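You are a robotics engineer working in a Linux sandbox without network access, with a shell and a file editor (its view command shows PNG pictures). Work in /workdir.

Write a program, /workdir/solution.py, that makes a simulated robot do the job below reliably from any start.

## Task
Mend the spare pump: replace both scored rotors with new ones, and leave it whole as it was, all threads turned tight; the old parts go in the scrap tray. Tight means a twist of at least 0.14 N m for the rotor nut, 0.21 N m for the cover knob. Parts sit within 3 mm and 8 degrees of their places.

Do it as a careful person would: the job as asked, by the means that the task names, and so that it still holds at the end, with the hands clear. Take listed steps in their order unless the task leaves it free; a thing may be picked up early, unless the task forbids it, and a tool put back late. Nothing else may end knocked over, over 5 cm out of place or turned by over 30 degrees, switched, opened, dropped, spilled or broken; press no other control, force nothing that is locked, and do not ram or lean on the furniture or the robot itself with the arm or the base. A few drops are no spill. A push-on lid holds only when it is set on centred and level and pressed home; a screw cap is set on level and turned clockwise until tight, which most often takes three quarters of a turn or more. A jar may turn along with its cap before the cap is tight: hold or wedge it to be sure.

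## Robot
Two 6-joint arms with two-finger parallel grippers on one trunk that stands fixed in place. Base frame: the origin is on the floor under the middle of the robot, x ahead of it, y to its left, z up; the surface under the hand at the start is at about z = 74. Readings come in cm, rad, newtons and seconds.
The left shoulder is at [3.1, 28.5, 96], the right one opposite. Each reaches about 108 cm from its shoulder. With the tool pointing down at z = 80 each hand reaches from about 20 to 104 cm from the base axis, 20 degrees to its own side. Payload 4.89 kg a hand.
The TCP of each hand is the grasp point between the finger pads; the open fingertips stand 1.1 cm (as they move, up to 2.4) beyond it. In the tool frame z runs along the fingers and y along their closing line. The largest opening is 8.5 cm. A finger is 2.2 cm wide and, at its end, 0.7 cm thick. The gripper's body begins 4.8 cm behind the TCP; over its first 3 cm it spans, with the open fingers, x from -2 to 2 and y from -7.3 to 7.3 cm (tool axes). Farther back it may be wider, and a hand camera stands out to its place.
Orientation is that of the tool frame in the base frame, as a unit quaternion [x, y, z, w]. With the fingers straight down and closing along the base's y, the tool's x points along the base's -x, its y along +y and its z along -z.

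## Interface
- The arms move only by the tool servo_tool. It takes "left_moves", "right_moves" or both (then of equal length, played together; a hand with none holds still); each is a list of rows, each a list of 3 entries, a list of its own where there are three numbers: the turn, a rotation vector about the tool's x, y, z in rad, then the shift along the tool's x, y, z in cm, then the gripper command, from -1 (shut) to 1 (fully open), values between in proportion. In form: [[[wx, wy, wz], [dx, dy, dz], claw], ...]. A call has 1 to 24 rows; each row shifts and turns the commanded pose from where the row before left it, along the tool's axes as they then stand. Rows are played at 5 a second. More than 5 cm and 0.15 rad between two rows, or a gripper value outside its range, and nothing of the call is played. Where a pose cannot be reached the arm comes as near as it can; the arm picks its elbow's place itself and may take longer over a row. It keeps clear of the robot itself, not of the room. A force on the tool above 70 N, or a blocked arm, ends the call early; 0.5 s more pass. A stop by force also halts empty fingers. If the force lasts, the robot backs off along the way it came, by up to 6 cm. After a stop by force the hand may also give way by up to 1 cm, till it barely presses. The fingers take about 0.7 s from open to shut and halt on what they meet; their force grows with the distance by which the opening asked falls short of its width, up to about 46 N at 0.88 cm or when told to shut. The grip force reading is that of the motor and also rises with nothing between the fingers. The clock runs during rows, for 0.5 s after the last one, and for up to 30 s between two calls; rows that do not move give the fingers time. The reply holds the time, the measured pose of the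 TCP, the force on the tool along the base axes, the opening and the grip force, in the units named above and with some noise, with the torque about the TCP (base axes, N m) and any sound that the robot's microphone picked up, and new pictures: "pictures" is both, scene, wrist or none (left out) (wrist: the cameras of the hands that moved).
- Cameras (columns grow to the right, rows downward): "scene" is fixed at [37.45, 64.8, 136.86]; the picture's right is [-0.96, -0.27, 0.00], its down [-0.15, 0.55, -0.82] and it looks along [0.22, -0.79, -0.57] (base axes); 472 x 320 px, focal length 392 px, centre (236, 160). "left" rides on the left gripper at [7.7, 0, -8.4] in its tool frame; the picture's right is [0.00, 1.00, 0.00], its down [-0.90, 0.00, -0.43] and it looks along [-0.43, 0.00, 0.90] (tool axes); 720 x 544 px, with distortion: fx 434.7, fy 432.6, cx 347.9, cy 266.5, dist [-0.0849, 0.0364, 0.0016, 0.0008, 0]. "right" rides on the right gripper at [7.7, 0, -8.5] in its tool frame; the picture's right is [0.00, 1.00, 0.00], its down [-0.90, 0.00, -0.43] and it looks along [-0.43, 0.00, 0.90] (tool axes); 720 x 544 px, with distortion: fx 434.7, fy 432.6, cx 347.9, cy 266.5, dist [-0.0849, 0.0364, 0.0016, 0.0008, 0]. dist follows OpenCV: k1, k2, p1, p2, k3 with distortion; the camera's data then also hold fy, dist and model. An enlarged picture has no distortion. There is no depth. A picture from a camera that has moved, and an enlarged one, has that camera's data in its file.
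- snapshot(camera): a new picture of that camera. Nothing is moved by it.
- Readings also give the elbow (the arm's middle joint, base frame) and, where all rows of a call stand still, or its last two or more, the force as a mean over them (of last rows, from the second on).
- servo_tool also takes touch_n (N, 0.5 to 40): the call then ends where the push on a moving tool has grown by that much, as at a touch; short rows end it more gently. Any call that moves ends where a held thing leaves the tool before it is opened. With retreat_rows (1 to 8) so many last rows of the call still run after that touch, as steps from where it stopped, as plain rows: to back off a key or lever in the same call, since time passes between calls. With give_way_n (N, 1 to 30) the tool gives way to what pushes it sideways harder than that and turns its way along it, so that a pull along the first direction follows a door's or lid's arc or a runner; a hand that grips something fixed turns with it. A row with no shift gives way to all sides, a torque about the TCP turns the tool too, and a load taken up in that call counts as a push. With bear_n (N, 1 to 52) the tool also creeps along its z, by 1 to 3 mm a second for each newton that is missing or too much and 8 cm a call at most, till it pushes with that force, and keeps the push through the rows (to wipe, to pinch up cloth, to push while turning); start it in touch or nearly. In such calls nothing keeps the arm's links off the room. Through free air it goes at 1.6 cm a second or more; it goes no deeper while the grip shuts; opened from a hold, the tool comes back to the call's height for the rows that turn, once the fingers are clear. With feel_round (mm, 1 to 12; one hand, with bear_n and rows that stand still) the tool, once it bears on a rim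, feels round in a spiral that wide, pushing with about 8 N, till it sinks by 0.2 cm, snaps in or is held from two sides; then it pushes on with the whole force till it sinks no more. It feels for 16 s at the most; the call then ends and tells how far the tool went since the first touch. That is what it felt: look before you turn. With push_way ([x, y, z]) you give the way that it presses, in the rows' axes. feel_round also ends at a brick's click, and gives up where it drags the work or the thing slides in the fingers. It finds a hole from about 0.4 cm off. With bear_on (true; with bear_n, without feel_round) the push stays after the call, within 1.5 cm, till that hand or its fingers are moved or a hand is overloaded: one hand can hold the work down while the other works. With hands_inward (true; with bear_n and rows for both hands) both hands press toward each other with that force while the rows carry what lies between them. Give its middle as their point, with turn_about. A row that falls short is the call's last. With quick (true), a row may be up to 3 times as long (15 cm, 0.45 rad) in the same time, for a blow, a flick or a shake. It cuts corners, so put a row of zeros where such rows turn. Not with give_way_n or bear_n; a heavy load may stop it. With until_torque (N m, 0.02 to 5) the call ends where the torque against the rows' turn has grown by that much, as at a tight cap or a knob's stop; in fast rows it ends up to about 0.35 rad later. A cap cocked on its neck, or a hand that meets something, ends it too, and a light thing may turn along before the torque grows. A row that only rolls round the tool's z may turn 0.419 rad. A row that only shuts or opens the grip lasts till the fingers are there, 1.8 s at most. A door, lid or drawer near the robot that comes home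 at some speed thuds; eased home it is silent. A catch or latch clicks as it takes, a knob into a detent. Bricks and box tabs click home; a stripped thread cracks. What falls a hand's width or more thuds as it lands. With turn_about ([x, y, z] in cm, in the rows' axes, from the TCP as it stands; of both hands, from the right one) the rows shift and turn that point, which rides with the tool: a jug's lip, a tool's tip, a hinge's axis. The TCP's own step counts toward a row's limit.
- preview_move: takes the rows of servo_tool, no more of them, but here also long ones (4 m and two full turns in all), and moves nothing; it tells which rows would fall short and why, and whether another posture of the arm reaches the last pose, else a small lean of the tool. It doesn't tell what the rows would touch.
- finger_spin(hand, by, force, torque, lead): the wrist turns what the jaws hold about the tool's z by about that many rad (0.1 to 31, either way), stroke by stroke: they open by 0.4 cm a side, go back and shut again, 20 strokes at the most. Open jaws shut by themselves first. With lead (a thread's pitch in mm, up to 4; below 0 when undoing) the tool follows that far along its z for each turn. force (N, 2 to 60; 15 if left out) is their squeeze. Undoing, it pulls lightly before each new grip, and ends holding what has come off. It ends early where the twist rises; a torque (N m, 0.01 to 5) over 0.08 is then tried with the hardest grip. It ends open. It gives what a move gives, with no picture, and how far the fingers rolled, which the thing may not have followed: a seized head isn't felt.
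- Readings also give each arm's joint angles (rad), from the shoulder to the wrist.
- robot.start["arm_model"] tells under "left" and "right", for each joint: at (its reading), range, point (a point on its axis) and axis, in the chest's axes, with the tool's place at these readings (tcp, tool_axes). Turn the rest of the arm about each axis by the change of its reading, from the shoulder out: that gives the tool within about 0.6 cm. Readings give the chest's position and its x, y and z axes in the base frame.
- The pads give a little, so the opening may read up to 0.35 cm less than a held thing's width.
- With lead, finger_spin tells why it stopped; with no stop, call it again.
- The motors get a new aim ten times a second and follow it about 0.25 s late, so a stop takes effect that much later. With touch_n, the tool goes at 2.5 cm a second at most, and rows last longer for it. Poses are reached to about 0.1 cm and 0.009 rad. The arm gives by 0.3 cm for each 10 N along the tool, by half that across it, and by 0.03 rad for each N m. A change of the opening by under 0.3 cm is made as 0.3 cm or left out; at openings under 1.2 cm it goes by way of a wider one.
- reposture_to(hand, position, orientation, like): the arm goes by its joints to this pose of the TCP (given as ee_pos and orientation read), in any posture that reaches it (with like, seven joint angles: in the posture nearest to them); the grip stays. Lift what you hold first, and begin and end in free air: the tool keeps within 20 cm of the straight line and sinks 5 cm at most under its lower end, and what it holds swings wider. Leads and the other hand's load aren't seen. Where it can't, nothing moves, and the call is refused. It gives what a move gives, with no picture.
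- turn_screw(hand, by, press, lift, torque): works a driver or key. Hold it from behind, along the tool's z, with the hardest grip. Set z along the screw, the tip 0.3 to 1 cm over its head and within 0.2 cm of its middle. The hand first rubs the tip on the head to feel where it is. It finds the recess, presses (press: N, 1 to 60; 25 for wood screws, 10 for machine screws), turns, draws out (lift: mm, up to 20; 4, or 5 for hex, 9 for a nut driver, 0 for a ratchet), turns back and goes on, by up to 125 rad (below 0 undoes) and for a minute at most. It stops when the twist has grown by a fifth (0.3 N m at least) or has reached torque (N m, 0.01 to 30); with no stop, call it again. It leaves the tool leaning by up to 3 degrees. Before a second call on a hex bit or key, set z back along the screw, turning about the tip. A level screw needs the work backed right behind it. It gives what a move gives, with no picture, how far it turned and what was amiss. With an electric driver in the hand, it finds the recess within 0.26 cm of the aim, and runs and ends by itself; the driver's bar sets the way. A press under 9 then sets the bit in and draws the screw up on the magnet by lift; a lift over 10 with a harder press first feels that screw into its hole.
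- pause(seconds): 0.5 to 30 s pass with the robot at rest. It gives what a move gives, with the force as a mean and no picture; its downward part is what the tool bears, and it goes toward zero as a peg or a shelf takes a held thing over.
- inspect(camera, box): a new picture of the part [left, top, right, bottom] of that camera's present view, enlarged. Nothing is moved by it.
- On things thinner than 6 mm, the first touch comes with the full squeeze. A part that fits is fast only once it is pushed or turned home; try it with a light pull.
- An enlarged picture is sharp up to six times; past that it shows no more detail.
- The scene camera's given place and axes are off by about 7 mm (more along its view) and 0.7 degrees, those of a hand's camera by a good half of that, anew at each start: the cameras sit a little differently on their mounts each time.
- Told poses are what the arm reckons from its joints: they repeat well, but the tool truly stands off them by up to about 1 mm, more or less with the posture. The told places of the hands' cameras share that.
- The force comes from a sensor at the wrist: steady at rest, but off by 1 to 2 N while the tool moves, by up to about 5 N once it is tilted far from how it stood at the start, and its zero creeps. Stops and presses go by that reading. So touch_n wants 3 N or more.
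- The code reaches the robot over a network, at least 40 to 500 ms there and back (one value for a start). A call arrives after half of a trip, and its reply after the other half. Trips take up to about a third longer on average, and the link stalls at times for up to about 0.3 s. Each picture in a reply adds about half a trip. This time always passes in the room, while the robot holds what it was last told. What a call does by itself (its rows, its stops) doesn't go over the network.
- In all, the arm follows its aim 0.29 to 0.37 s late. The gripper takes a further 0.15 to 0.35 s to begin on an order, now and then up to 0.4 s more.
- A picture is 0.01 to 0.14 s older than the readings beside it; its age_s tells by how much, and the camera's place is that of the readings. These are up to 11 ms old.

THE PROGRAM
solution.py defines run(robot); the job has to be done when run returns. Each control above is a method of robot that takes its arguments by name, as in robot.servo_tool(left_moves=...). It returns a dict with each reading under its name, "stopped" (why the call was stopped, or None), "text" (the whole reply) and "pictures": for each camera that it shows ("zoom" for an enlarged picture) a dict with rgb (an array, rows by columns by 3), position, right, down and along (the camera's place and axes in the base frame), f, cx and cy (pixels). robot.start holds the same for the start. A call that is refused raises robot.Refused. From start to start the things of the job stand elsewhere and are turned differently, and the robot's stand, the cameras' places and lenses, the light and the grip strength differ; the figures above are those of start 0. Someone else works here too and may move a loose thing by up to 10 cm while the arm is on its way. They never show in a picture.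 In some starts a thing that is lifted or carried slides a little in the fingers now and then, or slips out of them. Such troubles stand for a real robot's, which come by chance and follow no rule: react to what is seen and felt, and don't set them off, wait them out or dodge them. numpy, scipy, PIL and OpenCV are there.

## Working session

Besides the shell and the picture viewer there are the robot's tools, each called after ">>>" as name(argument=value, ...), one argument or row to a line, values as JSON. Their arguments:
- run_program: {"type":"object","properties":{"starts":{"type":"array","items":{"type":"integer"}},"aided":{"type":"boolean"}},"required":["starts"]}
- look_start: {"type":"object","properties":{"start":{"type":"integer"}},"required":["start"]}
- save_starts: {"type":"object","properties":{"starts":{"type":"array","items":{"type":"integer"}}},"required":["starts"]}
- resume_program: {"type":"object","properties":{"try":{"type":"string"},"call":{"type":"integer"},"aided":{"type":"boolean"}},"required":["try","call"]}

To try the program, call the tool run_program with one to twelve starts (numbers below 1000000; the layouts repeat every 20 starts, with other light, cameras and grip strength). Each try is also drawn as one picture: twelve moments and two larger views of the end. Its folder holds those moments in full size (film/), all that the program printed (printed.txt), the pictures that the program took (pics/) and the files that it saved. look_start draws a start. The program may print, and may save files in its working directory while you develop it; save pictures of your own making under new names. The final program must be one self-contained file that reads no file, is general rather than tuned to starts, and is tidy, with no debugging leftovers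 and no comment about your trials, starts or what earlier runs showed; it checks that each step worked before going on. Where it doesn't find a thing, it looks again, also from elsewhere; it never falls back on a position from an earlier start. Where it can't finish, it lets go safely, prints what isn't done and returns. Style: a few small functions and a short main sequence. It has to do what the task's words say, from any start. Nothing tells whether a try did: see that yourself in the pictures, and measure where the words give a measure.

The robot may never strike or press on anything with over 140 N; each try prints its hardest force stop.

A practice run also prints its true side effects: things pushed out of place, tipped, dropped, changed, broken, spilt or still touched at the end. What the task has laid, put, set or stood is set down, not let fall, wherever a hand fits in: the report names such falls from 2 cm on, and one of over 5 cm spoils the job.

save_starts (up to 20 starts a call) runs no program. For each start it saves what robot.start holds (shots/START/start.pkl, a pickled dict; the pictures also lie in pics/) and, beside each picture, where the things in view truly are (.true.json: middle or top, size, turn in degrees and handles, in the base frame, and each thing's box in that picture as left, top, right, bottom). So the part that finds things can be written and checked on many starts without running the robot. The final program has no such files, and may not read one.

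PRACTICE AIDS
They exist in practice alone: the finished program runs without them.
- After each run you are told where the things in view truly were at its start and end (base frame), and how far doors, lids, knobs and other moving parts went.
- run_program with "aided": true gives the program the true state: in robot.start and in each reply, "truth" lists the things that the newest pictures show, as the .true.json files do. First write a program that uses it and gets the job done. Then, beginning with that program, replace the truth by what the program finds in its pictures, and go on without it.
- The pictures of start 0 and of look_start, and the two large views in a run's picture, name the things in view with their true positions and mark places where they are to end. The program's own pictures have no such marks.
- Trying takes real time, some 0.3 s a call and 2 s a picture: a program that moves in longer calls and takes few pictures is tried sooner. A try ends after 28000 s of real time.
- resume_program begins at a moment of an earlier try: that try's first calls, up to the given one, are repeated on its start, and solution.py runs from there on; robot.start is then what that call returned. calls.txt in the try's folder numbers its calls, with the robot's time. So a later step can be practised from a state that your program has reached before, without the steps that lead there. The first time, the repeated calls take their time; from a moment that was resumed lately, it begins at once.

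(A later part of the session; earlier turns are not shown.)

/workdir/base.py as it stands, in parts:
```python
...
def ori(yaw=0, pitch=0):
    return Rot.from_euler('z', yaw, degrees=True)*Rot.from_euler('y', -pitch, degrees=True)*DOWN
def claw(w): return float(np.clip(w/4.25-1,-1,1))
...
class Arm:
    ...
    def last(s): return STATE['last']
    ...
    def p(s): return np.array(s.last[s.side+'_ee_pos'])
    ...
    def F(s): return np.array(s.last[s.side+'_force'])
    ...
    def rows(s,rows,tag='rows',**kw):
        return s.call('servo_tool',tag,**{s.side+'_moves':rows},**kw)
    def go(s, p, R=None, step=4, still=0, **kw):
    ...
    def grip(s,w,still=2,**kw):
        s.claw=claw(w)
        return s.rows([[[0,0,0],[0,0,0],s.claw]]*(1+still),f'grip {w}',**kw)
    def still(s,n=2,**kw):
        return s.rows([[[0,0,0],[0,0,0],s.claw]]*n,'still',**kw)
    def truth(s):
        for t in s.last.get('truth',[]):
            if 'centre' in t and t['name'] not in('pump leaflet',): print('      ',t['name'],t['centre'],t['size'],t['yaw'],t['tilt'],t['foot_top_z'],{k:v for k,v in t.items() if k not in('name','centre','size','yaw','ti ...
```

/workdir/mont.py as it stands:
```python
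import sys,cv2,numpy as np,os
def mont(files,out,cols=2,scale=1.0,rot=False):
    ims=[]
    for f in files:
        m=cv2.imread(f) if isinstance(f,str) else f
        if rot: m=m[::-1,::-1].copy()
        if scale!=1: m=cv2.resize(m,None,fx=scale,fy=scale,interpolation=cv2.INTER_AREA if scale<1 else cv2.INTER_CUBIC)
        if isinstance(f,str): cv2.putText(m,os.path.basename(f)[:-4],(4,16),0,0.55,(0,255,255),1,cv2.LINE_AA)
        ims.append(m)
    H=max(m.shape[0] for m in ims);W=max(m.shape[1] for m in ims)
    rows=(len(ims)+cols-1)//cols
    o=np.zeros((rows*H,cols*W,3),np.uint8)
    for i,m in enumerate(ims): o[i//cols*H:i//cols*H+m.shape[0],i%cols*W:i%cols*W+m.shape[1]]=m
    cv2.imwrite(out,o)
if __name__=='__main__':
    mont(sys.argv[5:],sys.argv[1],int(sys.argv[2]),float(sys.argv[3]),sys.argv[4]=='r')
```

```bash
cd /workdir; cat runs/004*/printed.txt | grep -v "new rotor\|scrap"
```

```text
 114.4 l finger_spin                  p[71.52  7.37 87.96] e[-0.8   0.12 -1.26] F[-0.7  0.6  0.4] T[-0.08 -0.11  0.01] gap 4.28 gf 0.0  ['fingers rolled: -6.283', 'strokes: 4']
       pump cover [71.5, 0.5, 83.3] [15.8, 8.6, 3.0] -90.0 0 [81.8, 84.8] 
       cover knob [71.5, 7.3, 84.8] [2.9, 2.9, 4.5] -91.0 0 [82.5, 87.0] 
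       cover knob [71.5, -6.3, 84.5] [2.9, 2.9, 4.5] -90.0 0 [82.3, 86.8] 
 157.4 l finger_spin                  p[71.52  7.36 88.1 ] e[-0.8  -0.11 -1.15] F[-0.9  0.1  0. ] T[-0.02 -0.13  0.  ] gap 4.37 gf 0.0  ['fingers rolled: -6.283', 'strokes: 4']
       pump cover [71.5, 0.5, 83.3] [15.8, 8.6, 3.0] -90.0 0 [81.8, 84.8] 
       cover knob [71.5, 7.3, 84.9] [2.9, 2.9, 4.5] -91.0 0 [82.7, 87.2] 
       cover knob [71.5, -6.3, 84.5] [2.9, 2.9, 4.5] -90.0 0 [82.3, 86.8] 
 197.6 l finger_spin                  p[71.47  7.37 88.23] e[-1.61 -0.09 -1.61] F[-0.9 -0.6  0.3] T[ 0.08 -0.12  0.01] gap 4.28 gf 0.0  ['fingers rolled: -6.283', 'strokes: 4']
       pump cover [71.5, 0.5, 83.3] [15.8, 8.6, 3.0] -90.0 0 [81.8, 84.8] 
       cover knob [71.5, 7.3, 85.0] [2.9, 2.9, 4.5] -92.0 0 [82.8, 87.3] 
       cover knob [71.5, -6.3, 84.5] [2.9, 2.9, 4.5] -90.0 0 [82.3, 86.8] 
 239.4 l finger_spin                  p[71.5   7.36 88.4 ] e[-2.07 -0.32 -1.27] F[-0.7  0.3 -0.1] T[-0.05 -0.09  0.  ] gap 4.37 gf 0.1  ['fingers rolled: -6.283', 'strokes: 4']
       pump cover [71.5, 0.5, 83.3] [15.8, 8.6, 3.0] -90.0 0 [81.8, 84.8] 
       cover knob [71.5, 7.3, 85.2] [2.9, 2.9, 4.5] -91.0 0 [82.9, 87.4] 
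       cover knob [71.5, -6.3, 84.5] [2.9, 2.9, 4.5] -90.0 0 [82.3, 86.8] 
 282.1 l finger_spin                  p[71.5   7.33 88.53] e[-2.41 -0.44 -0.81] F[-1.   0.3  0. ] T[-0.04 -0.14 -0.01] gap 4.37 gf 0.0  ['fingers rolled: -6.283', 'strokes: 4']
       pump cover [71.5, 0.5, 83.3] [15.8, 8.6, 3.0] -90.0 0 [81.8, 84.8] 
       cover knob [71.5, 7.3, 85.3] [2.9, 2.9, 4.5] -91.0 0 [83.0, 87.5] 
       cover knob [71.5, -6.3, 84.5] [2.9, 2.9, 4.5] -90.0 0 [82.3, 86.8] 
 291.4 l finger_spin                  p[71.49  7.42 89.04] e[137.69  -0.58  -0.72] F[-1.   0.4 -0.6] T[-0.05 -0.13 -0.02] gap 2.88 gf 45.3 it has come off its thread and is still held ['fingers rolled: -2.443', 'strokes: 2', 'stopped: it has come off its thread and is still held']
       pump cover [71.5, 0.5, 83.3] [15.8, 8.6, 3.0] -90.0 0 [81.8, 84.8] 
       cover knob [71.5, 7.3, 85.8] [2.9, 2.9, 4.5] 49.0 2 [83.5, 88.1] 
       cover knob [71.5, -6.3, 84.5] [2.9, 2.9, 4.5] -90.0 0 [82.3, 86.8] 
time_s: 291.4
left_ee_pos: [71.49, 7.42, 89.04]
left_orientation: [0.933, -0.361, 0.007, 0.004]
left_force: [-1.0, 0.4, -0.6]
left_ft_torque: [-0.05, -0.13, -0.02]
left_finger_gap: 2.88
left_grip_force: 45.3
left_joint angles: [0.3, 0.679, 0.0, 1.312, 2.004, 1.56, 2.704]
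left_elbow: [31.31, 33.4, 129.1]
right_ee_pos: [52.03, -29.54, 112.52]
right_orientation: [0.0, 1.0, 0.0, 0.0]
right_force: [-0.2, -0.2, -0.1]
right_ft_torque: [0.04, -0.04, 0.02]
right_finger_gap: 8.51
right_grip_force: 0.1
right_joint angles: [-0.021, -0.08, 0.0, 1.693, 1.613, 1.571, -0.021]
right_elbow: [2.6, -41.18, 138.38]
chest position: [-0.0, -0.0, 96.01]
chest axes: [[1.0, 0.0, 0.0], [0.0, 1.0, 0.0], [0.0, 0.0, 1.0]]
fingers rolled: -2.443
strokes: 2
stopped: it has come off its thread and is still held
 292.7 l still                        p[71.49  7.42 89.04] e[137.69  -0.58  -0.72] F[-1.3  0.3 -0.8] T[-0.04 -0.19 -0.01] gap 2.88 gf 45.9  
       pump cover [71.5, 0.5, 83.3] [15.8, 8.6, 3.0] -90.0 0 [81.8, 84.8] 
       cover knob [71.5, 7.3, 85.8] [2.9, 2.9, 4.5] 49.0 2 [83.5, 88.1] 
       cover knob [71.5, -6.3, 84.5] [2.9, 2.9, 4.5] -90.0 0 [82.3, 86.8] 
 293.9 l go [71.49  7.42 93.04]       p[71.49  7.43 93.09] e[137.69  -0.43  -0.78] F[-1.4  0.2 -0.8] T[-0.04 -0.2  -0.01] gap 2.88 gf 45.9  
       pump cover [71.5, 0.5, 83.3] [15.8, 8.6, 3.0] -90.0 0 [81.8, 84.8] 
       cover knob [71.5, 7.3, 89.9] [2.9, 2.9, 4.5] 49.0 2 [87.5, 92.2] 
       cover knob [71.5, -6.3, 84.5] [2.9, 2.9, 4.5] -90.0 0 [82.3, 86.8] 
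 298.6 l go [55.  8. 92.]             p[54.97  7.93 92.  ] e[ 0.    0.11 -0.  ] F[-0.8  0.1 -0.5] T[-0.01 -0.11  0.01] gap 2.88 gf 45.9  
 300.1 l go [55.   8.  80.5]          p[55.11  8.04 80.51] e[ 0.    0.   -0.11] F[-0.4 -0.2 -1. ] T[ 0.02 -0.05  0.01] gap 2.88 gf 45.5  
 302.5 l go [55.   8.  78.5]          p[55.06  8.04 79.49] e[ 0.    0.11 -0.11] F[-1.  -0.7  1. ] T[ 0.06 -0.17  0.02] gap 2.88 gf 45.3 stopped in row 8 (left hand): the force on the tool changed by as much as was asked; the commanded pose now lies on the row's line, as far along as the tool got ["stopped in row 8 (left hand): the force on the tool changed by as much as was asked; the commanded pose now lies on the row's line, as far along as the tool got"]
       pump cover [71.5, 0.5, 83.3] [15.8, 8.6, 3.0] -90.0 0 [81.8, 84.8] 
       cover knob [55.0, 8.0, 76.3] [2.9, 2.9, 4.5] -89.0 1 [74.0, 78.5] 
       cover knob [71.5, -6.3, 84.5] [2.9, 2.9, 4.5] -90.0 0 [82.3, 86.8] 
 304.5 l grip 4.5                     p[55.06  8.04 79.49] e[ 0.    0.11 -0.11] F[-1.2 -0.3  0.6] T[ 0.04 -0.16  0.01] gap 4.48 gf 0.1  
       pump cover [71.5, 0.5, 83.3] [15.8, 8.6, 3.0] -90.0 0 [81.8, 84.8] 
       cover knob [55.0, 8.0, 76.2] [2.9, 2.9, 4.5] -89.0 0 [74.0, 78.5] 
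       cover knob [71.5, -6.3, 84.5] [2.9, 2.9, 4.5] -90.0 0 [82.3, 86.8] 
 306.3 l go [55.  8. 92.]             p[54.86  7.97 92.04] e[ 0.   -0.46  0.11] F[-0.8  0.  -0.1] T[ 0.   -0.1  -0.02] gap 4.48 gf 0.1  
       pump cover [71.5, 0.5, 83.3] [15.8, 8.6, 3.0] -90.0 0 [81.8, 84.8] 
       cover knob [55.0, 8.0, 76.2] [2.9, 2.9, 4.5] -89.0 0 [74.0, 78.5] 
       cover knob [71.5, -6.3, 84.5] [2.9, 2.9, 4.5] -90.0 0 [82.3, 86.8] 
 308.6 l go [ 52.  28. 105.]          p[ 52.02  27.96 105.03] e[ 0.   -0.11 -0.  ] F[-1.3  0.   0.4] T[ 0.   -0.18 -0.01] gap 4.48 gf 0.1  
 310.7 r grip 4.2                     p[ 52.03 -29.54 112.52] e[ 0.  0. -0.] F[-0.1  0.4  0.4] T[-0.03 -0.01  0.03] gap 4.23 gf 0.1  
 314.5 r go [71.5 -6.3 92. ]          p[71.57 -6.39 92.07] e[ 0.  0. -0.] F[ 0.  -0.2  0.1] T[ 0.02 -0.02  0.03] gap 4.23 gf 0.0  
 317.1 r go [71.5 -6.3 87.7]          p[71.45 -6.2  87.65] e[ 0.  0. -0.] F[0.  0.1 0.3] T[ 0.01 -0.01  0.04] gap 4.23 gf 0.0  
 389.5 r finger_spin                  p[71.48 -6.29 88.15] e[169.9    0.29   0.6 ] F[ 0.3 -0.2  0.2] T[0.05 0.04 0.04] gap 4.28 gf 0.0  ['fingers rolled: -15.533', 'strokes: 6']
 391.2 r still                        p[71.48 -6.29 88.16] e[169.79   0.29   0.6 ] F[ 0.1 -0.1  0.6] T[0.02 0.01 0.02] gap 2.88 gf 45.9  
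       pump cover [71.5, 0.5, 83.3] [15.8, 8.6, 3.0] -90.0 0 [81.8, 84.7] 
       cover knob [55.0, 8.0, 76.2] [2.9, 2.9, 4.5] -89.0 0 [74.0, 78.5] 
       cover knob [71.5, -6.3, 84.9] [2.9, 2.9, 4.5] 80.0 0 [82.6, 87.1] 
```

```bash
cd /workdir; ls runs; cat runs/004_start0/calls.txt | tail -22; ls runs/004_start0/pics; cat solution.py
```

```text
002_start0
003_start0
004_start0
25 33.0 s servo_tool
26 73.1 s finger_spin
27 74.9 s servo_tool
28 114.4 s finger_spin
29 157.4 s finger_spin
30 197.6 s finger_spin
31 239.4 s finger_spin
32 282.1 s finger_spin
33 291.4 s finger_spin
34 292.7 s servo_tool
35 293.9 s servo_tool
36 298.6 s servo_tool
37 300.1 s servo_tool
38 302.5 s servo_tool
39 304.5 s servo_tool
40 306.3 s servo_tool
41 308.6 s servo_tool
42 310.7 s servo_tool
43 314.5 s servo_tool
44 317.1 s servo_tool
45 389.5 s finger_spin
46 391.2 s servo_tool
035_left.json
035_left.png
047_left.json
047_left.png
048_left.json
048_left.png
048_scene.json
048_scene.png
051_left.json
051_left.png
052_left.json
052_left.png
053_left.json
053_left.png
058_right.json
058_right.png
061_right.json
061_right.png
import sys; sys.path.insert(0,'/workdir')
from base import *
def run(robot):
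    L=Arm(robot,'left',-1)
    R=Arm(robot,'right',1)
    for i in range(6):
        r=L.call('finger_spin',hand='left',by=-6.28,force=30,lead=-1.5)
        L.truth()
        if L.gap<3.2: break
    print(r['text'])
    L.claw=-1
    L.still(pictures='wrist'); L.truth()
    L.go(L.p+[0,0,4],pictures='both'); L.truth()
    L.go([55,8,92],ori(0))
    L.go([55,8,80.5],ori(0))
    L.go([55,8,78.5],ori(0),step=0.2,touch_n=4,pictures='wrist'); L.truth()
    L.grip(4.5,pictures='wrist'); L.truth()
    L.go([55,8,92],ori(0),pictures='wrist'); L.truth()
    L.go([52,28,105],ori(0))
    R.grip(4.2)
    R.go([71.5,-6.3,92],ori(0))
    R.go([71.5,-6.3,87.7],ori(0),still=2,pictures='wrist')
    r=R.call('finger_spin',hand='right',by=-31,force=30,lead=-1.5)
    R.claw=-1
    R.still(pictures='wrist'); R.truth()
```

```bash
cd /workdir; cat >> base.py <<'EOF'

def wrist(A):
    j=A.last[A.side+'_joint angles'][6]
    return j if A.side=='right' else -j     # grows with a roll about the tool's z
def roll(A,ang,dz=0,pre=[],post=[],rate=0.41,**kw):
    n=int(np.ceil(abs(ang)/rate))
    return A.rows(pre+[[[0,0,ang/n],[0,0,dz/n],A.claw]]*n+post,f'roll {ang:.2f}',**kw)
def Z(c,n=1): return [[[0,0,0],[0,0,0],c]]*n
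EOF
cat > solution.py <<'EOF'
import sys; sys.path.insert(0,'/workdir')
from base import *
def unscrew(A,w,pitch):
    for k in range(9):
        A.claw=claw(w+1.2)
        roll(A,2.9-wrist(A),pre=Z(A.claw))
        A.claw=-1
        try:
            roll(A,-5.8,-5.8/6.283*pitch,pre=Z(-1))
        except A.robot.Refused as e:
            print('refused',e)
            roll(A,-5.8,0,pre=Z(-1))
        z=A.p[2]
        A.rows([[[0,0,0],[0,0,-0.25],-1]]+Z(-1,2),'pull')
        if A.F[2]>-3: return
        A.rows([[[0,0,0],[0,0,0.25],-1]],'back')
def run(robot):
    L=Arm(robot,'left',claw(4.5))
    R=Arm(robot,'right',-1)
    unscrew(R,2.9,0.125)
    R.still(pictures='wrist'); R.truth()
    R.go(R.p+[0,0,4],pictures='wrist'); R.truth()
    R.go([55,-8,92],ori(0))
    R.go([55,-8,80.5],ori(0))
    R.go([55,-8,78.5],ori(0),step=0.2,touch_n=4,pictures='wrist'); R.truth()
    R.grip(4.5)
    R.go([55,-8,95],ori(0))
    R.grip(7)
    R.go([69,0.5,95],ori(0),pictures='wrist')
    R.go([71.5,0.5,92],ori(90),pictures='wrist')
    R.go([71.5,0.5,85.0],ori(90),step=1,touch_n=8,pictures='wrist')
    R.grip(0)
    R.go([71.5,0.5,90],ori(90),step=0.5,pictures='wrist');R.truth()
    R.go([71.5,0.5,95],ori(90))
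    R.go([45,-5,95],ori(90))
    R.go([45,-5,80],ori(90))
    R.go([45,-5,76],ori(90),step=0.25,touch_n=5,pictures='wrist');R.truth()
    R.grip(7)
    R.go([45,-5,95],ori(90),pictures='wrist');R.truth()
    R.go([69,0.5,95],ori(0),pictures='wrist');R.truth()
    robot.inspect(camera='right',box=[180,120,520,380])
    R.go([71.5,0.5,90],ori(0),pictures='wrist');R.truth()
    robot.inspect(camera='right',box=[180,170,520,430])
    R.go([69,0.5,93],ori(0,-25),pictures='wrist');R.truth()
    robot.inspect(camera='right',box=[180,200,520,460])
    R.go([62,0.5,90],ori(0,35),pictures='wrist')
    robot.inspect(camera='right',box=[180,170,520,430])
    R.go([69,0.5,95],ori(0))
EOF
```

```text
(no output)
```

>>> resume_program(
  try="004_start0",
  call=46,
  aided=true,
)

```text
start 0: the program ran to its end; ended at 511 s after 47 calls; force stops 0; side effects: none; picture: runs/005_start0/film.png
truly, at the start (base frame, cm): new rotor middle [49.4, 18.1, 75.8], turned -159.0 degrees; new rotor middle [68.9, 14.5, 75.8], turned -166.0 degrees; pump cover middle [71.5, 0.5, 83.3], turned -90.0 degrees; cover knob middle [71.5, 7.3, 84.5], turned -90.0 degrees; cover knob middle [71.5, -6.3, 84.5], turned -90.0 degrees; scrap tray top [67.4, -28.2, 74.4], turned -117.0 degrees; scrap tray middle [67.4, -28.2, 75.5], turned -117.0 degrees
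truly, at the end (base frame, cm): new rotor middle [49.4, 18.1, 75.8], turned -159.0 degrees; new rotor middle [68.9, 14.5, 75.8], turned -166.0 degrees; pump cover middle [45.2, -5.0, 75.5], turned -90.0 degrees; rotor nut middle [71.5, 2.7, 83.6], turned -90.0 degrees; rotor nut middle [71.5, -1.8, 83.6], turned -90.0 degrees; cover knob middle [55.0, 8.0, 76.2], turned -89.0 degrees; cover knob middle [55.2, 1.2, 76.2], turned -105.0 degrees; scored rotor middle [71.5, 2.7, 81.1], turned 0.0 degrees; scored rotor middle [71.5, -1.8, 81.1], turned -90.0 degrees; pump leaflet middle [93.8, 5.0, 87.3], turned -85.0 degrees; scrap tray middle [67.4, -28.2, 75.5], turned -117.0 degrees
  rotor nut [71.5, -1.8, 83.6] [2.2, 2.2, 1.3] -90.0 0 [82.9, 84.2] 
       cover knob [55.0, 8.0, 76.2] [2.9, 2.9, 4.5] -89.0 0 [74.0, 78.5] 
       cover knob [55.2, 1.2, 76.2] [2.9, 2.9, 4.5] -105.0 180 [74.0, 78.5] 
       scored rotor [71.5, 2.7, 81.1] [6.2, 3.1, 3.6] 0.0 0 [79.3, 82.9] 
       scored rotor [71.5, -1.8, 81.1] [6.2, 3.1, 3.6] -90.0 0 [79.3, 82.9] 
       scrap tray [67.4, -28.2, 75.5] [15.0, 17.0, 3.0] -117.0 0 [74.0, 77.0] 
 504.1 r go [71.5  0.5 90. ]          p[71.54  0.5  90.12] e[ 0.   -0.34  0.11] F[-0.1 -0.4  0.9] T[0.07 0.   0.05] gap 7.03 gf 0.1  
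       new rotor [49.4, 18.1, 75.8] [6.2, 3.1, 3.6] -159.0 0 [74.0, 77.6] 
       new rotor [68.9, 14.5, 75.8] [6.2, 3.1, 3.6] -166.0 0 [74.0, 77.6] 
       pump cover [45.2, -5.0, 75.5] [15.8, 8.6, 3.0] -90.0 0 [74.0, 76.9] 
       rotor nut [71.5, 2.7, 83.6] [2.2, 2.2, 1.3] -90.0 0 [82.9, 84.2] 
       rotor nut [71.5, -1.8, 83.6] [2.2, 2.2, 1.3] -90.0 0 [82.9, 84.2] 
       cover knob [55.0, 8.0, 76.2] [2.9, 2.9, 4.5] -89.0 0 [74.0, 78.5] 
       cover knob [55.2, 1.2, 76.2] [2.9, 2.9, 4.5] -105.0 180 [74.0, 78.5] 
       scored rotor [71.5, 2.7, 81.1] [6.2, 3.1, 3.6] 0.0 0 [79.3, 82.9] 
       scored rotor [71.5, -1.8, 81.1] [6.2, 3.1, 3.6] -90.0 0 [79.3, 82.9] 
       scrap tray [67.4, -28.2, 75.5] [15.0, 17.0, 3.0] -117.0 0 [74.0, 77.0] 
 506.2 r go [69.   0.5 93. ]          p[69.    0.47 92.91] e[ 0.   24.96 -0.  ] F[ 0.9 -1.4 -0.1] T[ 0.2   0.14 -0.05] gap 7.03 gf 0.0  
       new rotor [49.4, 18.1, 75.8] [6.2, 3.1, 3.6] -159.0 0 [74.0, 77.6] 
       new rotor [68.9, 14.5, 75.8] [6.2, 3.1, 3.6] -166.0 0 [74.0, 77.6] 
       pump cover [45.2, -5.0, 75.5] [15.8, 8.6, 3.0] -90.0 0 [74.0, 76.9] 
       rotor nut [71.5, 2.7, 83.6] [2.2, 2.2, 1.3] -90.0 0 [82.9, 84.2] 
       rotor nut [71.5, -1.8, 83.6] [2.2, 2.2, 1.3] -90.0 0 [82.9, 84.2] 
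       cover knob [55.0, 8.0, 76.2] [2.9, 2.9, 4.5] -89.0 0 [74.0, 78.5] 
       cover knob [55.2, 1.2, 76.2] [2.9, 2.9, 4.5] -105.0 180 [74.0, 78.5] 
       scored rotor [71.5, 2.7, 81.1] [6.2, 3.1, 3.6] 0.0 0 [79.3, 82.9] 
       scored rotor [71.5, -1.8, 81.1] [6.2, 3.1, 3.6] -90.0 0 [79.3, 82.9] 
       scrap tray [67.4, -28.2, 75.5] [15.0, 17.0, 3.0] -117.0 0 [74.0, 77.0] 
 509.1 r go [62.   0.5 90. ]          p[61.96  0.51 90.06] e[  0.22 -34.69  -0.05] F[0.2 1.1 1.3] T[-0.11  0.15 -0.04] gap 7.03 gf 0.0  
 511.4 r go [69.   0.5 95. ]          p[69.03  0.48 95.  ] e[ 0.   -0.34  0.11] F[ 0.5 -0.5  0.5] T[0.05 0.08 0.06] gap 7.03 gf 0.0
```

```bash
cd /workdir; cat runs/005*/printed.txt | grep -v "new rotor\|scrap" | cut -c1-220
```

```text
 395.7 r roll 5.55                    p[71.5  -6.28 88.18] e[-148.32    0.3     0.63] F[-0.2  0.2  0.1] T[ 0.   -0.02  0.04] gap 4.09 gf 0.0  
 400.2 r roll -5.80                   p[71.51 -6.28 88.31] e[-176.1     0.57   -0.02] F[0.8 1.1 0.8] T[-0.3   0.03 -0.01] gap 2.88 gf 45.3  
 401.6 r pull                         p[71.51 -6.28 88.31] e[-175.99    0.46    0.1 ] F[ 0.7  0.6 -5.3] T[-0.26  0.04  0.03] gap 2.88 gf 45.9  
 402.8 r back                         p[71.5  -6.28 88.31] e[-176.1     0.46    0.1 ] F[-0.3  0.8 -0.7] T[-0.23  0.03  0.03] gap 2.88 gf 45.8  
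 407.3 r roll 5.79                    p[71.52 -6.32 88.35] e[-147.48    0.22    0.77] F[-0.1 -0.4  0.6] T[ 0.07 -0.04  0.02] gap 4.17 gf 0.1  
 412.0 r roll -5.80                   p[71.5  -6.26 88.46] e[-175.53    0.58    0.09] F[1.1 0.9 1.1] T[-0.28  0.09 -0.01] gap 2.88 gf 45.9  
 413.5 r pull                         p[71.5  -6.26 88.46] e[-175.41    0.46    0.1 ] F[ 0.4  0.9 -5.1] T[-0.29  0.01  0.04] gap 2.88 gf 45.7  
 414.6 r back                         p[71.5  -6.26 88.46] e[-175.41    0.46    0.1 ] F[ 0.   0.5 -0.3] T[-0.29  0.09  0.05] gap 2.88 gf 45.9  
 419.0 r roll 5.80                    p[71.5  -6.31 88.47] e[-148.09    0.22    0.77] F[ 0.5 -0.4  0.5] T[0.07 0.08 0.02] gap 4.17 gf 0.0  
 423.9 r roll -5.80                   p[71.49 -6.25 88.6 ] e[-175.87    0.46   -0.02] F[1.4 1.2 0.7] T[-0.36  0.14  0.  ] gap 2.88 gf 46.2  
 425.4 r pull                         p[71.49 -6.25 88.6 ] e[-175.87    0.46    0.1 ] F[ 0.9  0.8 -5.7] T[-0.3   0.1   0.02] gap 2.88 gf 46.0  
 426.5 r back                         p[71.49 -6.25 88.6 ] e[-175.87    0.46    0.1 ] F[ 0.   0.2 -0.8] T[-0.25  0.1   0.04] gap 2.88 gf 45.7  
 431.0 r roll 5.80                    p[71.48 -6.28 88.61] e[-147.73    0.49    0.45] F[-0.2 -0.4  0.4] T[ 0.06 -0.01  0.03] gap 4.09 gf 0.1  
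 435.7 r roll -5.80                   p[71.47 -6.26 88.69] e[-175.42    0.47    0.21] F[ 0.5 -0.6  0.4] T[0.04 0.08 0.03] gap 2.88 gf 45.7  
 437.2 r pull                         p[71.43 -6.25 89.  ] e[-175.42    0.47    0.33] F[ 0.3 -0.3 -0.4] T[0.04 0.03 0.02] gap 2.88 gf 45.7  
 438.4 r still                        p[71.43 -6.25 89.  ] e[-175.42    0.47    0.33] F[ 0.1 -0.2 -0.2] T[0.03 0.   0.02] gap 2.88 gf 45.6  
       pump cover [71.5, 0.5, 83.3] [15.8, 8.6, 3.0] -90.0 0 [81.8, 84.7] 
       cover knob [55.0, 8.0, 76.2] [2.9, 2.9, 4.5] -89.0 0 [74.0, 78.5] 
       cover knob [71.5, -6.3, 85.6] [2.9, 2.9, 4.5] -32.0 1 [83.3, 87.9] 
 439.7 r go [71.43 -6.25 93.  ]       p[71.43 -6.28 92.97] e[-175.42    0.36    0.33] F[ 0.  -0.1  0.3] T[0.01 0.01 0.03] gap 2.88 gf 45.4  
       pump cover [71.5, 0.5, 83.3] [15.8, 8.6, 3.0] -90.0 0 [81.8, 84.7] 
       cover knob [55.0, 8.0, 76.2] [2.9, 2.9, 4.5] -89.0 0 [74.0, 78.5] 
       cover knob [71.5, -6.3, 89.6] [2.9, 2.9, 4.5] -32.0 1 [87.3, 91.9] 
 441.1 r go [55. -8. 92.]             p[70.55 -6.3  92.97] e[-166.33    0.5     0.29] F[ 0.2 -0.1  0.1] T[0.05 0.03 0.02] gap 2.88 gf 46.2  ['right hand out of reach, approached as far as the arm can: row 2 (row 2: joint
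 442.2 r go [55.  -8.  80.5]          p[70.55 -6.23 92.93] e[-166.33    0.5     0.29] F[ 0.2 -0.2  0.2] T[0.07 0.02 0.04] gap 2.88 gf 45.0  ['right hand out of reach, approached as far as the arm can: row 1 (row 1: joint
 448.0 r go [55.  -8.  78.5]          p[67.62 -3.12 91.12] e[-161.38   -1.1    -4.58] F[ 0.4 -0.1  0.1] T[0.04 0.07 0.04] gap 2.88 gf 46.0  
 454.0 r go [55.  -8.  78.5]          p[65.14  0.48 89.31] e[-156.39   -1.64   -9.51] F[0.5 0.2 0.4] T[0.   0.06 0.04] gap 2.88 gf 45.9  
 459.9 r go [55.  -8.  78.5]          p[63.26  4.27 87.34] e[-151.36   -1.73  -14.63] F[0.7 0.6 0.1] T[-0.05  0.09  0.  ] gap 2.88 gf 45.4  
 465.8 r go [55.  -8.  78.5]          p[62.2   7.65 85.22] e[-146.52   -1.01  -20.51] F[0.9 0.4 0.8] T[ 0.03  0.13 -0.02] gap 2.88 gf 45.7  
 467.0 r go [55.  -8.  78.5]          p[62.21  7.65 85.23] e[-146.52   -1.01  -20.51] F[1.  0.3 0.8] T[ 0.05  0.14 -0.02] gap 2.88 gf 45.6  ['right hand out of reach, approached as far as the arm can: row 1 (row 1: joint
       pump cover [71.5, 0.5, 83.3] [15.8, 8.6, 3.0] -90.0 0 [81.8, 84.7] 
       cover knob [55.0, 8.0, 76.2] [2.9, 2.9, 4.5] -89.0 0 [74.0, 78.5] 
       cover knob [62.3, 6.4, 82.1] [2.9, 2.9, 4.5] -3.0 20 [79.4, 84.7] 
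 469.0 r grip 4.5                     p[62.21  7.65 85.23] e[-146.52   -1.01  -20.51] F[0.8 0.4 1.2] T[0.   0.12 0.  ] gap 4.48 gf 0.0  
 470.1 r go [55. -8. 95.]             p[62.1   7.65 85.26] e[-146.52   -1.01  -20.51] F[1.4 0.4 1.3] T[ 0.03  0.21 -0.02] gap 4.48 gf 0.3  ['right hand out of reach, approached as far as the arm can: row 1 (row 1: joint 
 471.9 r grip 7                       p[62.1   7.65 85.26] e[-146.52   -1.01  -20.51] F[1.3 0.4 1.1] T[ 0.03  0.21 -0.03] gap 7.08 gf 0.0  
 473.0 r go [69.   0.5 95. ]          p[62.1   7.65 85.26] e[-146.52   -1.01  -20.51] F[1.4 0.2 1.5] T[ 0.06  0.22 -0.03] gap 7.08 gf 0.0  ['right hand out of reach, approached as far as the arm can: row 1 (row 1: joint 
 477.2 r go [71.5  0.5 92. ]          p[71.45  0.54 92.07] e[90.16 -0.32 -0.16] F[-0.4 -0.1  0.5] T[ 0.02 -0.03  0.02] gap 7.08 gf 0.2  
 481.0 r go [71.5  0.5 85. ]          p[71.53  0.55 85.04] e[90.32 -0.16  0.16] F[0.1 0.1 0.6] T[0.02 0.02 0.04] gap 7.08 gf 0.1  
 483.2 r grip 0                       p[71.5   0.54 85.06] e[90.16  0.    0.32] F[ 0.6 -0.5  0.7] T[ 0.23 -0.16  0.  ] gap 3.81 gf 44.8  
 486.1 r go [71.5  0.5 90. ]          p[71.51  0.52 89.86] e[89.84 -0.16 -0.32] F[ 0.7  0.  -5.5] T[0.03 0.09 0.  ] gap 3.81 gf 45.3  
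       pump cover [71.6, 0.4, 88.1] [15.8, 8.6, 3.0] -90.0 1 [86.5, 89.7] 
       cover knob [55.0, 8.0, 76.2] [2.9, 2.9, 4.5] -89.0 0 [74.0, 78.5] 
       cover knob [55.2, 1.2, 76.2] [2.9, 2.9, 4.5] -105.0 180 [74.0, 78.5] 
 487.4 r go [71.5  0.5 95. ]          p[71.55  0.53 95.05] e[89.84  0.08  0.08] F[ 0.  -0.1 -4.8] T[0.03 0.02 0.02] gap 3.81 gf 45.5  
 489.8 r go [45. -5. 95.]             p[44.98 -5.06 95.07] e[90.32  0.32  0.16] F[ 0.   0.1 -4.9] T[0.   0.01 0.05] gap 3.81 gf 45.0  
 491.4 r go [45. -5. 80.]             p[45.07 -5.01 80.  ] e[89.84 -0.16 -0.32] F[ 0.1 -0.4 -4.8] T[0.07 0.02 0.06] gap 3.81 gf 44.9  
 495.1 r go [45. -5. 76.]             p[45.08 -5.03 77.25] e[89.84 -0.    0.32] F[-0.2 -0.4 -4.7] T[ 0.07 -0.03  0.05] gap 3.81 gf 45.3 stopped in row 15 (right hand): the force on the tool changed by as much as was aske
       pump cover [45.1, -5.1, 75.5] [15.8, 8.6, 3.0] -90.0 0 [74.0, 77.0] 
       cover knob [55.0, 8.0, 76.2] [2.9, 2.9, 4.5] -89.0 0 [74.0, 78.5] 
       cover knob [55.2, 1.2, 76.2] [2.9, 2.9, 4.5] -105.0 180 [74.0, 78.5] 
 497.2 r grip 7                       p[45.08 -5.02 77.26] e[89.84 -0.    0.16] F[ 0.1 -0.9  0.9] T[0.13 0.03 0.03] gap 7.03 gf 0.0  
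 499.1 r go [45. -5. 95.]             p[44.97 -5.03 95.03] e[90.16 -0.08 -0.08] F[-0.2 -0.4  0.5] T[ 0.05 -0.03  0.02] gap 7.03 gf 0.0  
       pump cover [45.2, -5.0, 75.5] [15.8, 8.6, 3.0] -90.0 0 [74.0, 76.9] 
       cover knob [55.0, 8.0, 76.2] [2.9, 2.9, 4.5] -89.0 0 [74.0, 78.5] 
       cover knob [55.2, 1.2, 76.2] [2.9, 2.9, 4.5] -105.0 180 [74.0, 78.5] 
 502.5 r go [69.   0.5 95. ]          p[68.98  0.52 94.92] e[ 0.    0.34 -0.  ] F[ 0.5 -0.9  0.8] T[0.14 0.05 0.04] gap 7.03 gf 0.0  
       pump cover [45.2, -5.0, 75.5] [15.8, 8.6, 3.0] -90.0 0 [74.0, 76.9] 
       rotor nut [71.5, 2.7, 83.6] [2.2, 2.2, 1.3] -90.0 0 [82.9, 84.2] 
       rotor nut [71.5, -1.8, 83.6] [2.2, 2.2, 1.3] -90.0 0 [82.9, 84.2] 
       cover knob [55.0, 8.0, 76.2] [2.9, 2.9, 4.5] -89.0 0 [74.0, 78.5] 
       cover knob [55.2, 1.2, 76.2] [2.9, 2.9, 4.5] -105.0 180 [74.0, 78.5] 
       scored rotor [71.5, 2.7, 81.1] [6.2, 3.1, 3.6] 0.0 0 [79.3, 82.9] 
       scored rotor [71.5, -1.8, 81.1] [6.2, 3.1, 3.6] -90.0 0 [79.3, 82.9] 
 504.1 r go [71.5  0.5 90. ]          p[71.54  0.5  90.12] e[ 0.   -0.34  0.11] F[-0.1 -0.4  0.9] T[0.07 0.   0.05] gap 7.03 gf 0.1  
       pump cover [45.2, -5.0, 75.5] [15.8, 8.6, 3.0] -90.0 0 [74.0, 76.9] 
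       rotor nut [71.5, 2.7, 83.6] [2.2, 2.2, 1.3] -90.0 0 [82.9, 84.2] 
       rotor nut [71.5, -1.8, 83.6] [2.2, 2.2, 1.3] -90.0 0 [82.9, 84.2] 
       cover knob [55.0, 8.0, 76.2] [2.9, 2.9, 4.5] -89.0 0 [74.0, 78.5] 
       cover knob [55.2, 1.2, 76.2] [2.9, 2.9, 4.5] -105.0 180 [74.0, 78.5] 
       scored rotor [71.5, 2.7, 81.1] [6.2, 3.1, 3.6] 0.0 0 [79.3, 82.9] 
       scored rotor [71.5, -1.8, 81.1] [6.2, 3.1, 3.6] -90.0 0 [79.3, 82.9] 
 506.2 r go [69.   0.5 93. ]          p[69.    0.47 92.91] e[ 0.   24.96 -0.  ] F[ 0.9 -1.4 -0.1] T[ 0.2   0.14 -0.05] gap 7.03 gf 0.0  
       pump cover [45.2, -5.0, 75.5] [15.8, 8.6, 3.0] -90.0 0 [74.0, 76.9] 
       rotor nut [71.5, 2.7, 83.6] [2.2, 2.2, 1.3] -90.0 0 [82.9, 84.2] 
       rotor nut [71.5, -1.8, 83.6] [2.2, 2.2, 1.3] -90.0 0 [82.9, 84.2] 
       cover knob [55.0, 8.0, 76.2] [2.9, 2.9, 4.5] -89.0 0 [74.0, 78.5] 
       cover knob [55.2, 1.2, 76.2] [2.9, 2.9, 4.5] -105.0 180 [74.0, 78.5] 
       scored rotor [71.5, 2.7, 81.1] [6.2, 3.1, 3.6] 0.0 0 [79.3, 82.9] 
       scored rotor [71.5, -1.8, 81.1] [6.2, 3.1, 3.6] -90.0 0 [79.3, 82.9] 
 509.1 r go [62.   0.5 90. ]          p[61.96  0.51 90.06] e[  0.22 -34.69  -0.05] F[0.2 1.1 1.3] T[-0.11  0.15 -0.04] gap 7.03 gf 0.0  
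 511.4 r go [69.   0.5 95. ]          p[69.03  0.48 95.  ] e[ 0.   -0.34  0.11] F[ 0.5 -0.5  0.5] T[0.05 0.08 0.06] gap 7.03 gf 0.0  
```

```bash
cd /workdir; P=runs/005_start0/pics; ls $P/*.png | tail -18; cat runs/005_start0/calls.txt | tail -24
```

```text
runs/005_start0/pics/087_right.png
runs/005_start0/pics/088_right.png
runs/005_start0/pics/090_right.png
runs/005_start0/pics/091_right.png
runs/005_start0/pics/095_right.png
runs/005_start0/pics/096_right.png
runs/005_start0/pics/097_right.png
runs/005_start0/pics/099_right.png
runs/005_start0/pics/104_right.png
runs/005_start0/pics/106_right.png
runs/005_start0/pics/107_right.png
runs/005_start0/pics/108_zoom.png
runs/005_start0/pics/109_right.png
runs/005_start0/pics/110_zoom.png
runs/005_start0/pics/111_right.png
runs/005_start0/pics/112_zoom.png
runs/005_start0/pics/113_right.png
runs/005_start0/pics/114_zoom.png
70 467.0 s servo_tool
71 469.0 s servo_tool
72 470.1 s servo_tool
73 471.9 s servo_tool
74 473.0 s servo_tool
75 477.2 s servo_tool
76 481.0 s servo_tool
77 483.2 s servo_tool
78 486.1 s servo_tool
79 487.4 s servo_tool
80 489.8 s servo_tool
81 491.4 s servo_tool
82 495.1 s servo_tool
83 497.2 s servo_tool
84 499.1 s servo_tool
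85 502.5 s servo_tool
86 502.8 s inspect
87 504.1 s servo_tool
88 504.4 s inspect
89 506.2 s servo_tool
90 506.5 s inspect
91 509.1 s servo_tool
92 509.4 s inspect
93 511.4 s servo_tool
```

```bash
cd /workdir; P=runs/005_start0/pics; python3 mont.py v/a.png 2 1 n $P/107_right.png $P/108_zoom.png $P/110_zoom.png $P/112_zoom.png $P/114_zoom.png $P/106_right.png;  python3 mont.py v/b.png 2 1 n $P/095_right.png $P/097_right.png $P/099_right.png $P/104_right.png
```

```text
(no output)
```

View /workdir/v/a.png

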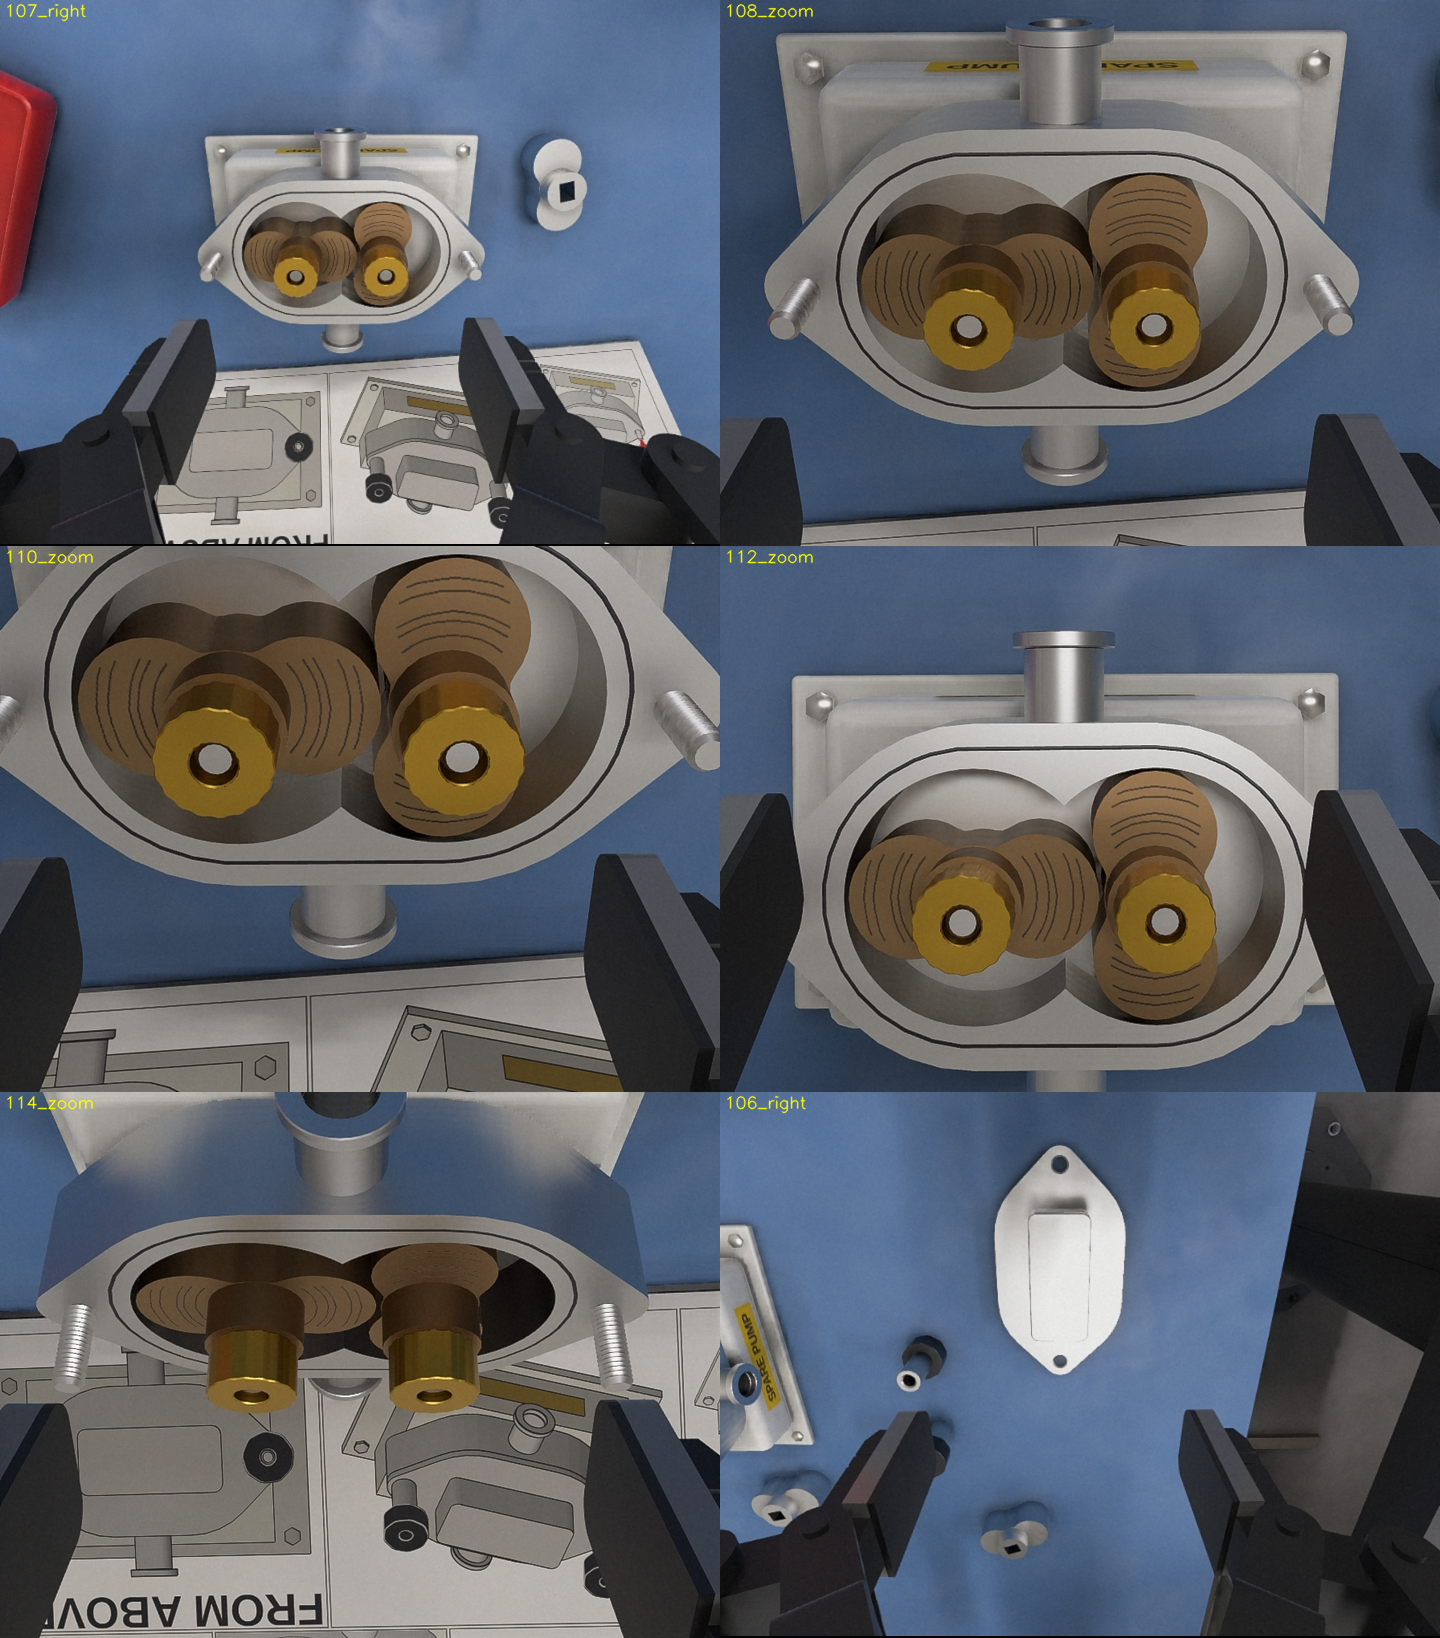

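View /workdir/v/b.png

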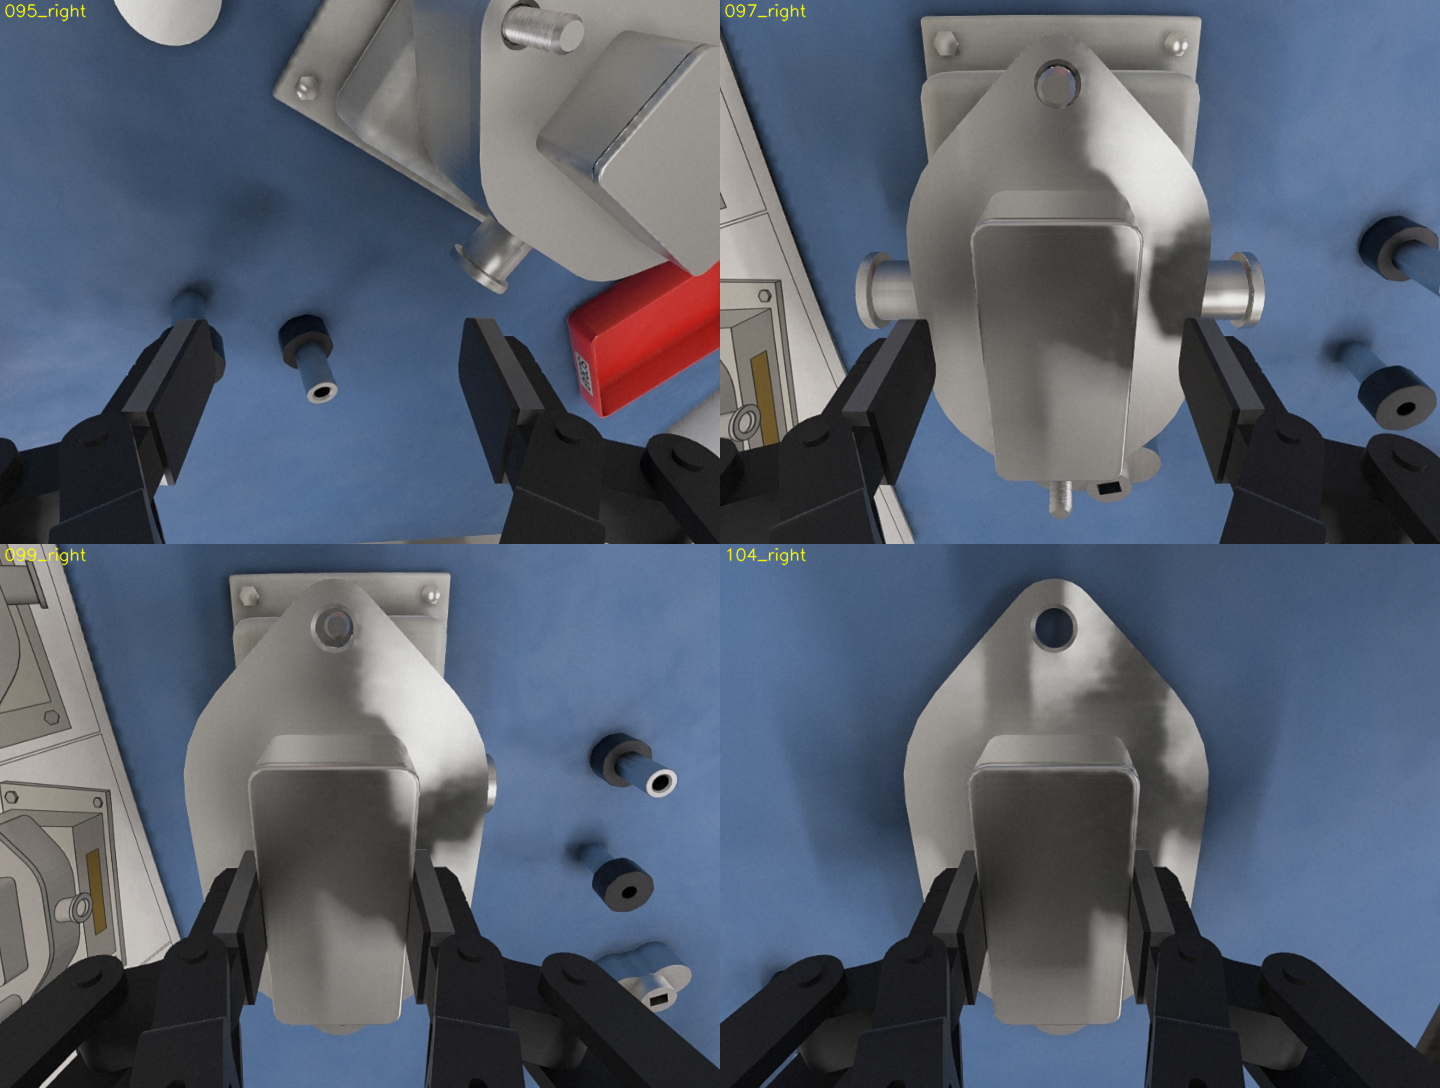

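```bash
cd /workdir; cat >> base.py <<'EOF'

def yaw_of(A):
    j=A.last[A.side+'_joint angles']
    rough=np.degrees(j[6]-j[0])*(1 if A.side=='left' else -1)
    x=A.R.apply([0,1,0]); y=np.degrees(np.arctan2(-x[0],x[1]))
    return y+360*np.round((rough-y)/360)
def turn_to(A,yaw):
    d=np.radians(yaw_of(A)-yaw)
    if abs(d)>0.01: roll(A,d)
def unscrew(A,w,pitch):
    for k in range(9):
        A.claw=claw(w+1.0)
        roll(A,2.9-wrist(A),pre=Z(A.claw))
        A.claw=-1
        roll(A,-5.8,-5.8/6.283*pitch,pre=Z(-1))
        A.rows([[[0,0,0],[0,0,-0.25],-1]]+Z(-1,2),'pull')
        if A.F[2]>-3: return
        A.rows([[[0,0,0],[0,0,0.25],-1]],'back')
def show(A,*names):
    for t in A.last.get('truth',[]):
        if 'centre' in t and any(n in t['name'] for n in names): print('      ',t['name'],t['centre'],t['yaw'],t['tilt'],t['foot_top_z'])
EOF
cat > solution.py <<'EOF'
import sys; sys.path.insert(0,'/workdir')
from base import *
def run(robot):
    L=Arm(robot,'left',claw(4.5))
    R=Arm(robot,'right',claw(3.4))
    for y,yy in ((-1.75,-14),(2.75,-20)):
        R.go([71.5,y,90],ori(0),pictures='wrist')
        R.go([71.5,y,85.45],ori(0),step=1,touch_n=8,pictures='wrist')
        unscrew(R,2.2,0.1)
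        R.go(R.p+[0,0,4],pictures='wrist'); show(R,'nut')
        turn_to(R,0)
        R.go([55,yy,90],ori(0))
        R.go([55,yy,78],ori(0))
        R.go([55,yy,76],ori(0),step=0.2,touch_n=4,pictures='wrist'); show(R,'nut')
        R.grip(3.6)
        R.go([55,yy,90],ori(0),pictures='wrist'); show(R,'nut')
    R.go([71.5,0.5,90],ori(0),pictures='wrist')
    robot.inspect(camera='right',box=[180,170,520,430])
    for y,yy in ((-1.75,-31),(2.75,-25)):
        R.go([71.5,y,90],ori(0))
        R.go([71.5,y,84.1],ori(0),step=1,touch_n=8,pictures='wrist')
        R.grip(0)
        R.go([71.5,y,90],ori(0),step=0.5,pictures='wrist'); show(R,'scored')
        R.go([67.4,yy,90],ori(0))
        R.go([67.4,yy,81],ori(0))
        R.go([67.4,yy,78],ori(0),step=0.2,touch_n=5,pictures='wrist'); show(R,'scored')
        R.grip(3.8)
        R.go([67.4,yy,90],ori(0),pictures='wrist')
    R.go([71.5,0.5,90],ori(0),pictures='wrist')
    robot.inspect(camera='right',box=[180,170,520,430])
    R.go([69,0.5,93],ori(0,-25),pictures='wrist')
    robot.inspect(camera='right',box=[180,200,520,460])
    R.go([66,0.5,90],ori(0,20),pictures='wrist')
    robot.inspect(camera='right',box=[180,170,520,430])
    R.go([69,0.5,95],ori(0))
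EOF
```

```text
(no output)
```

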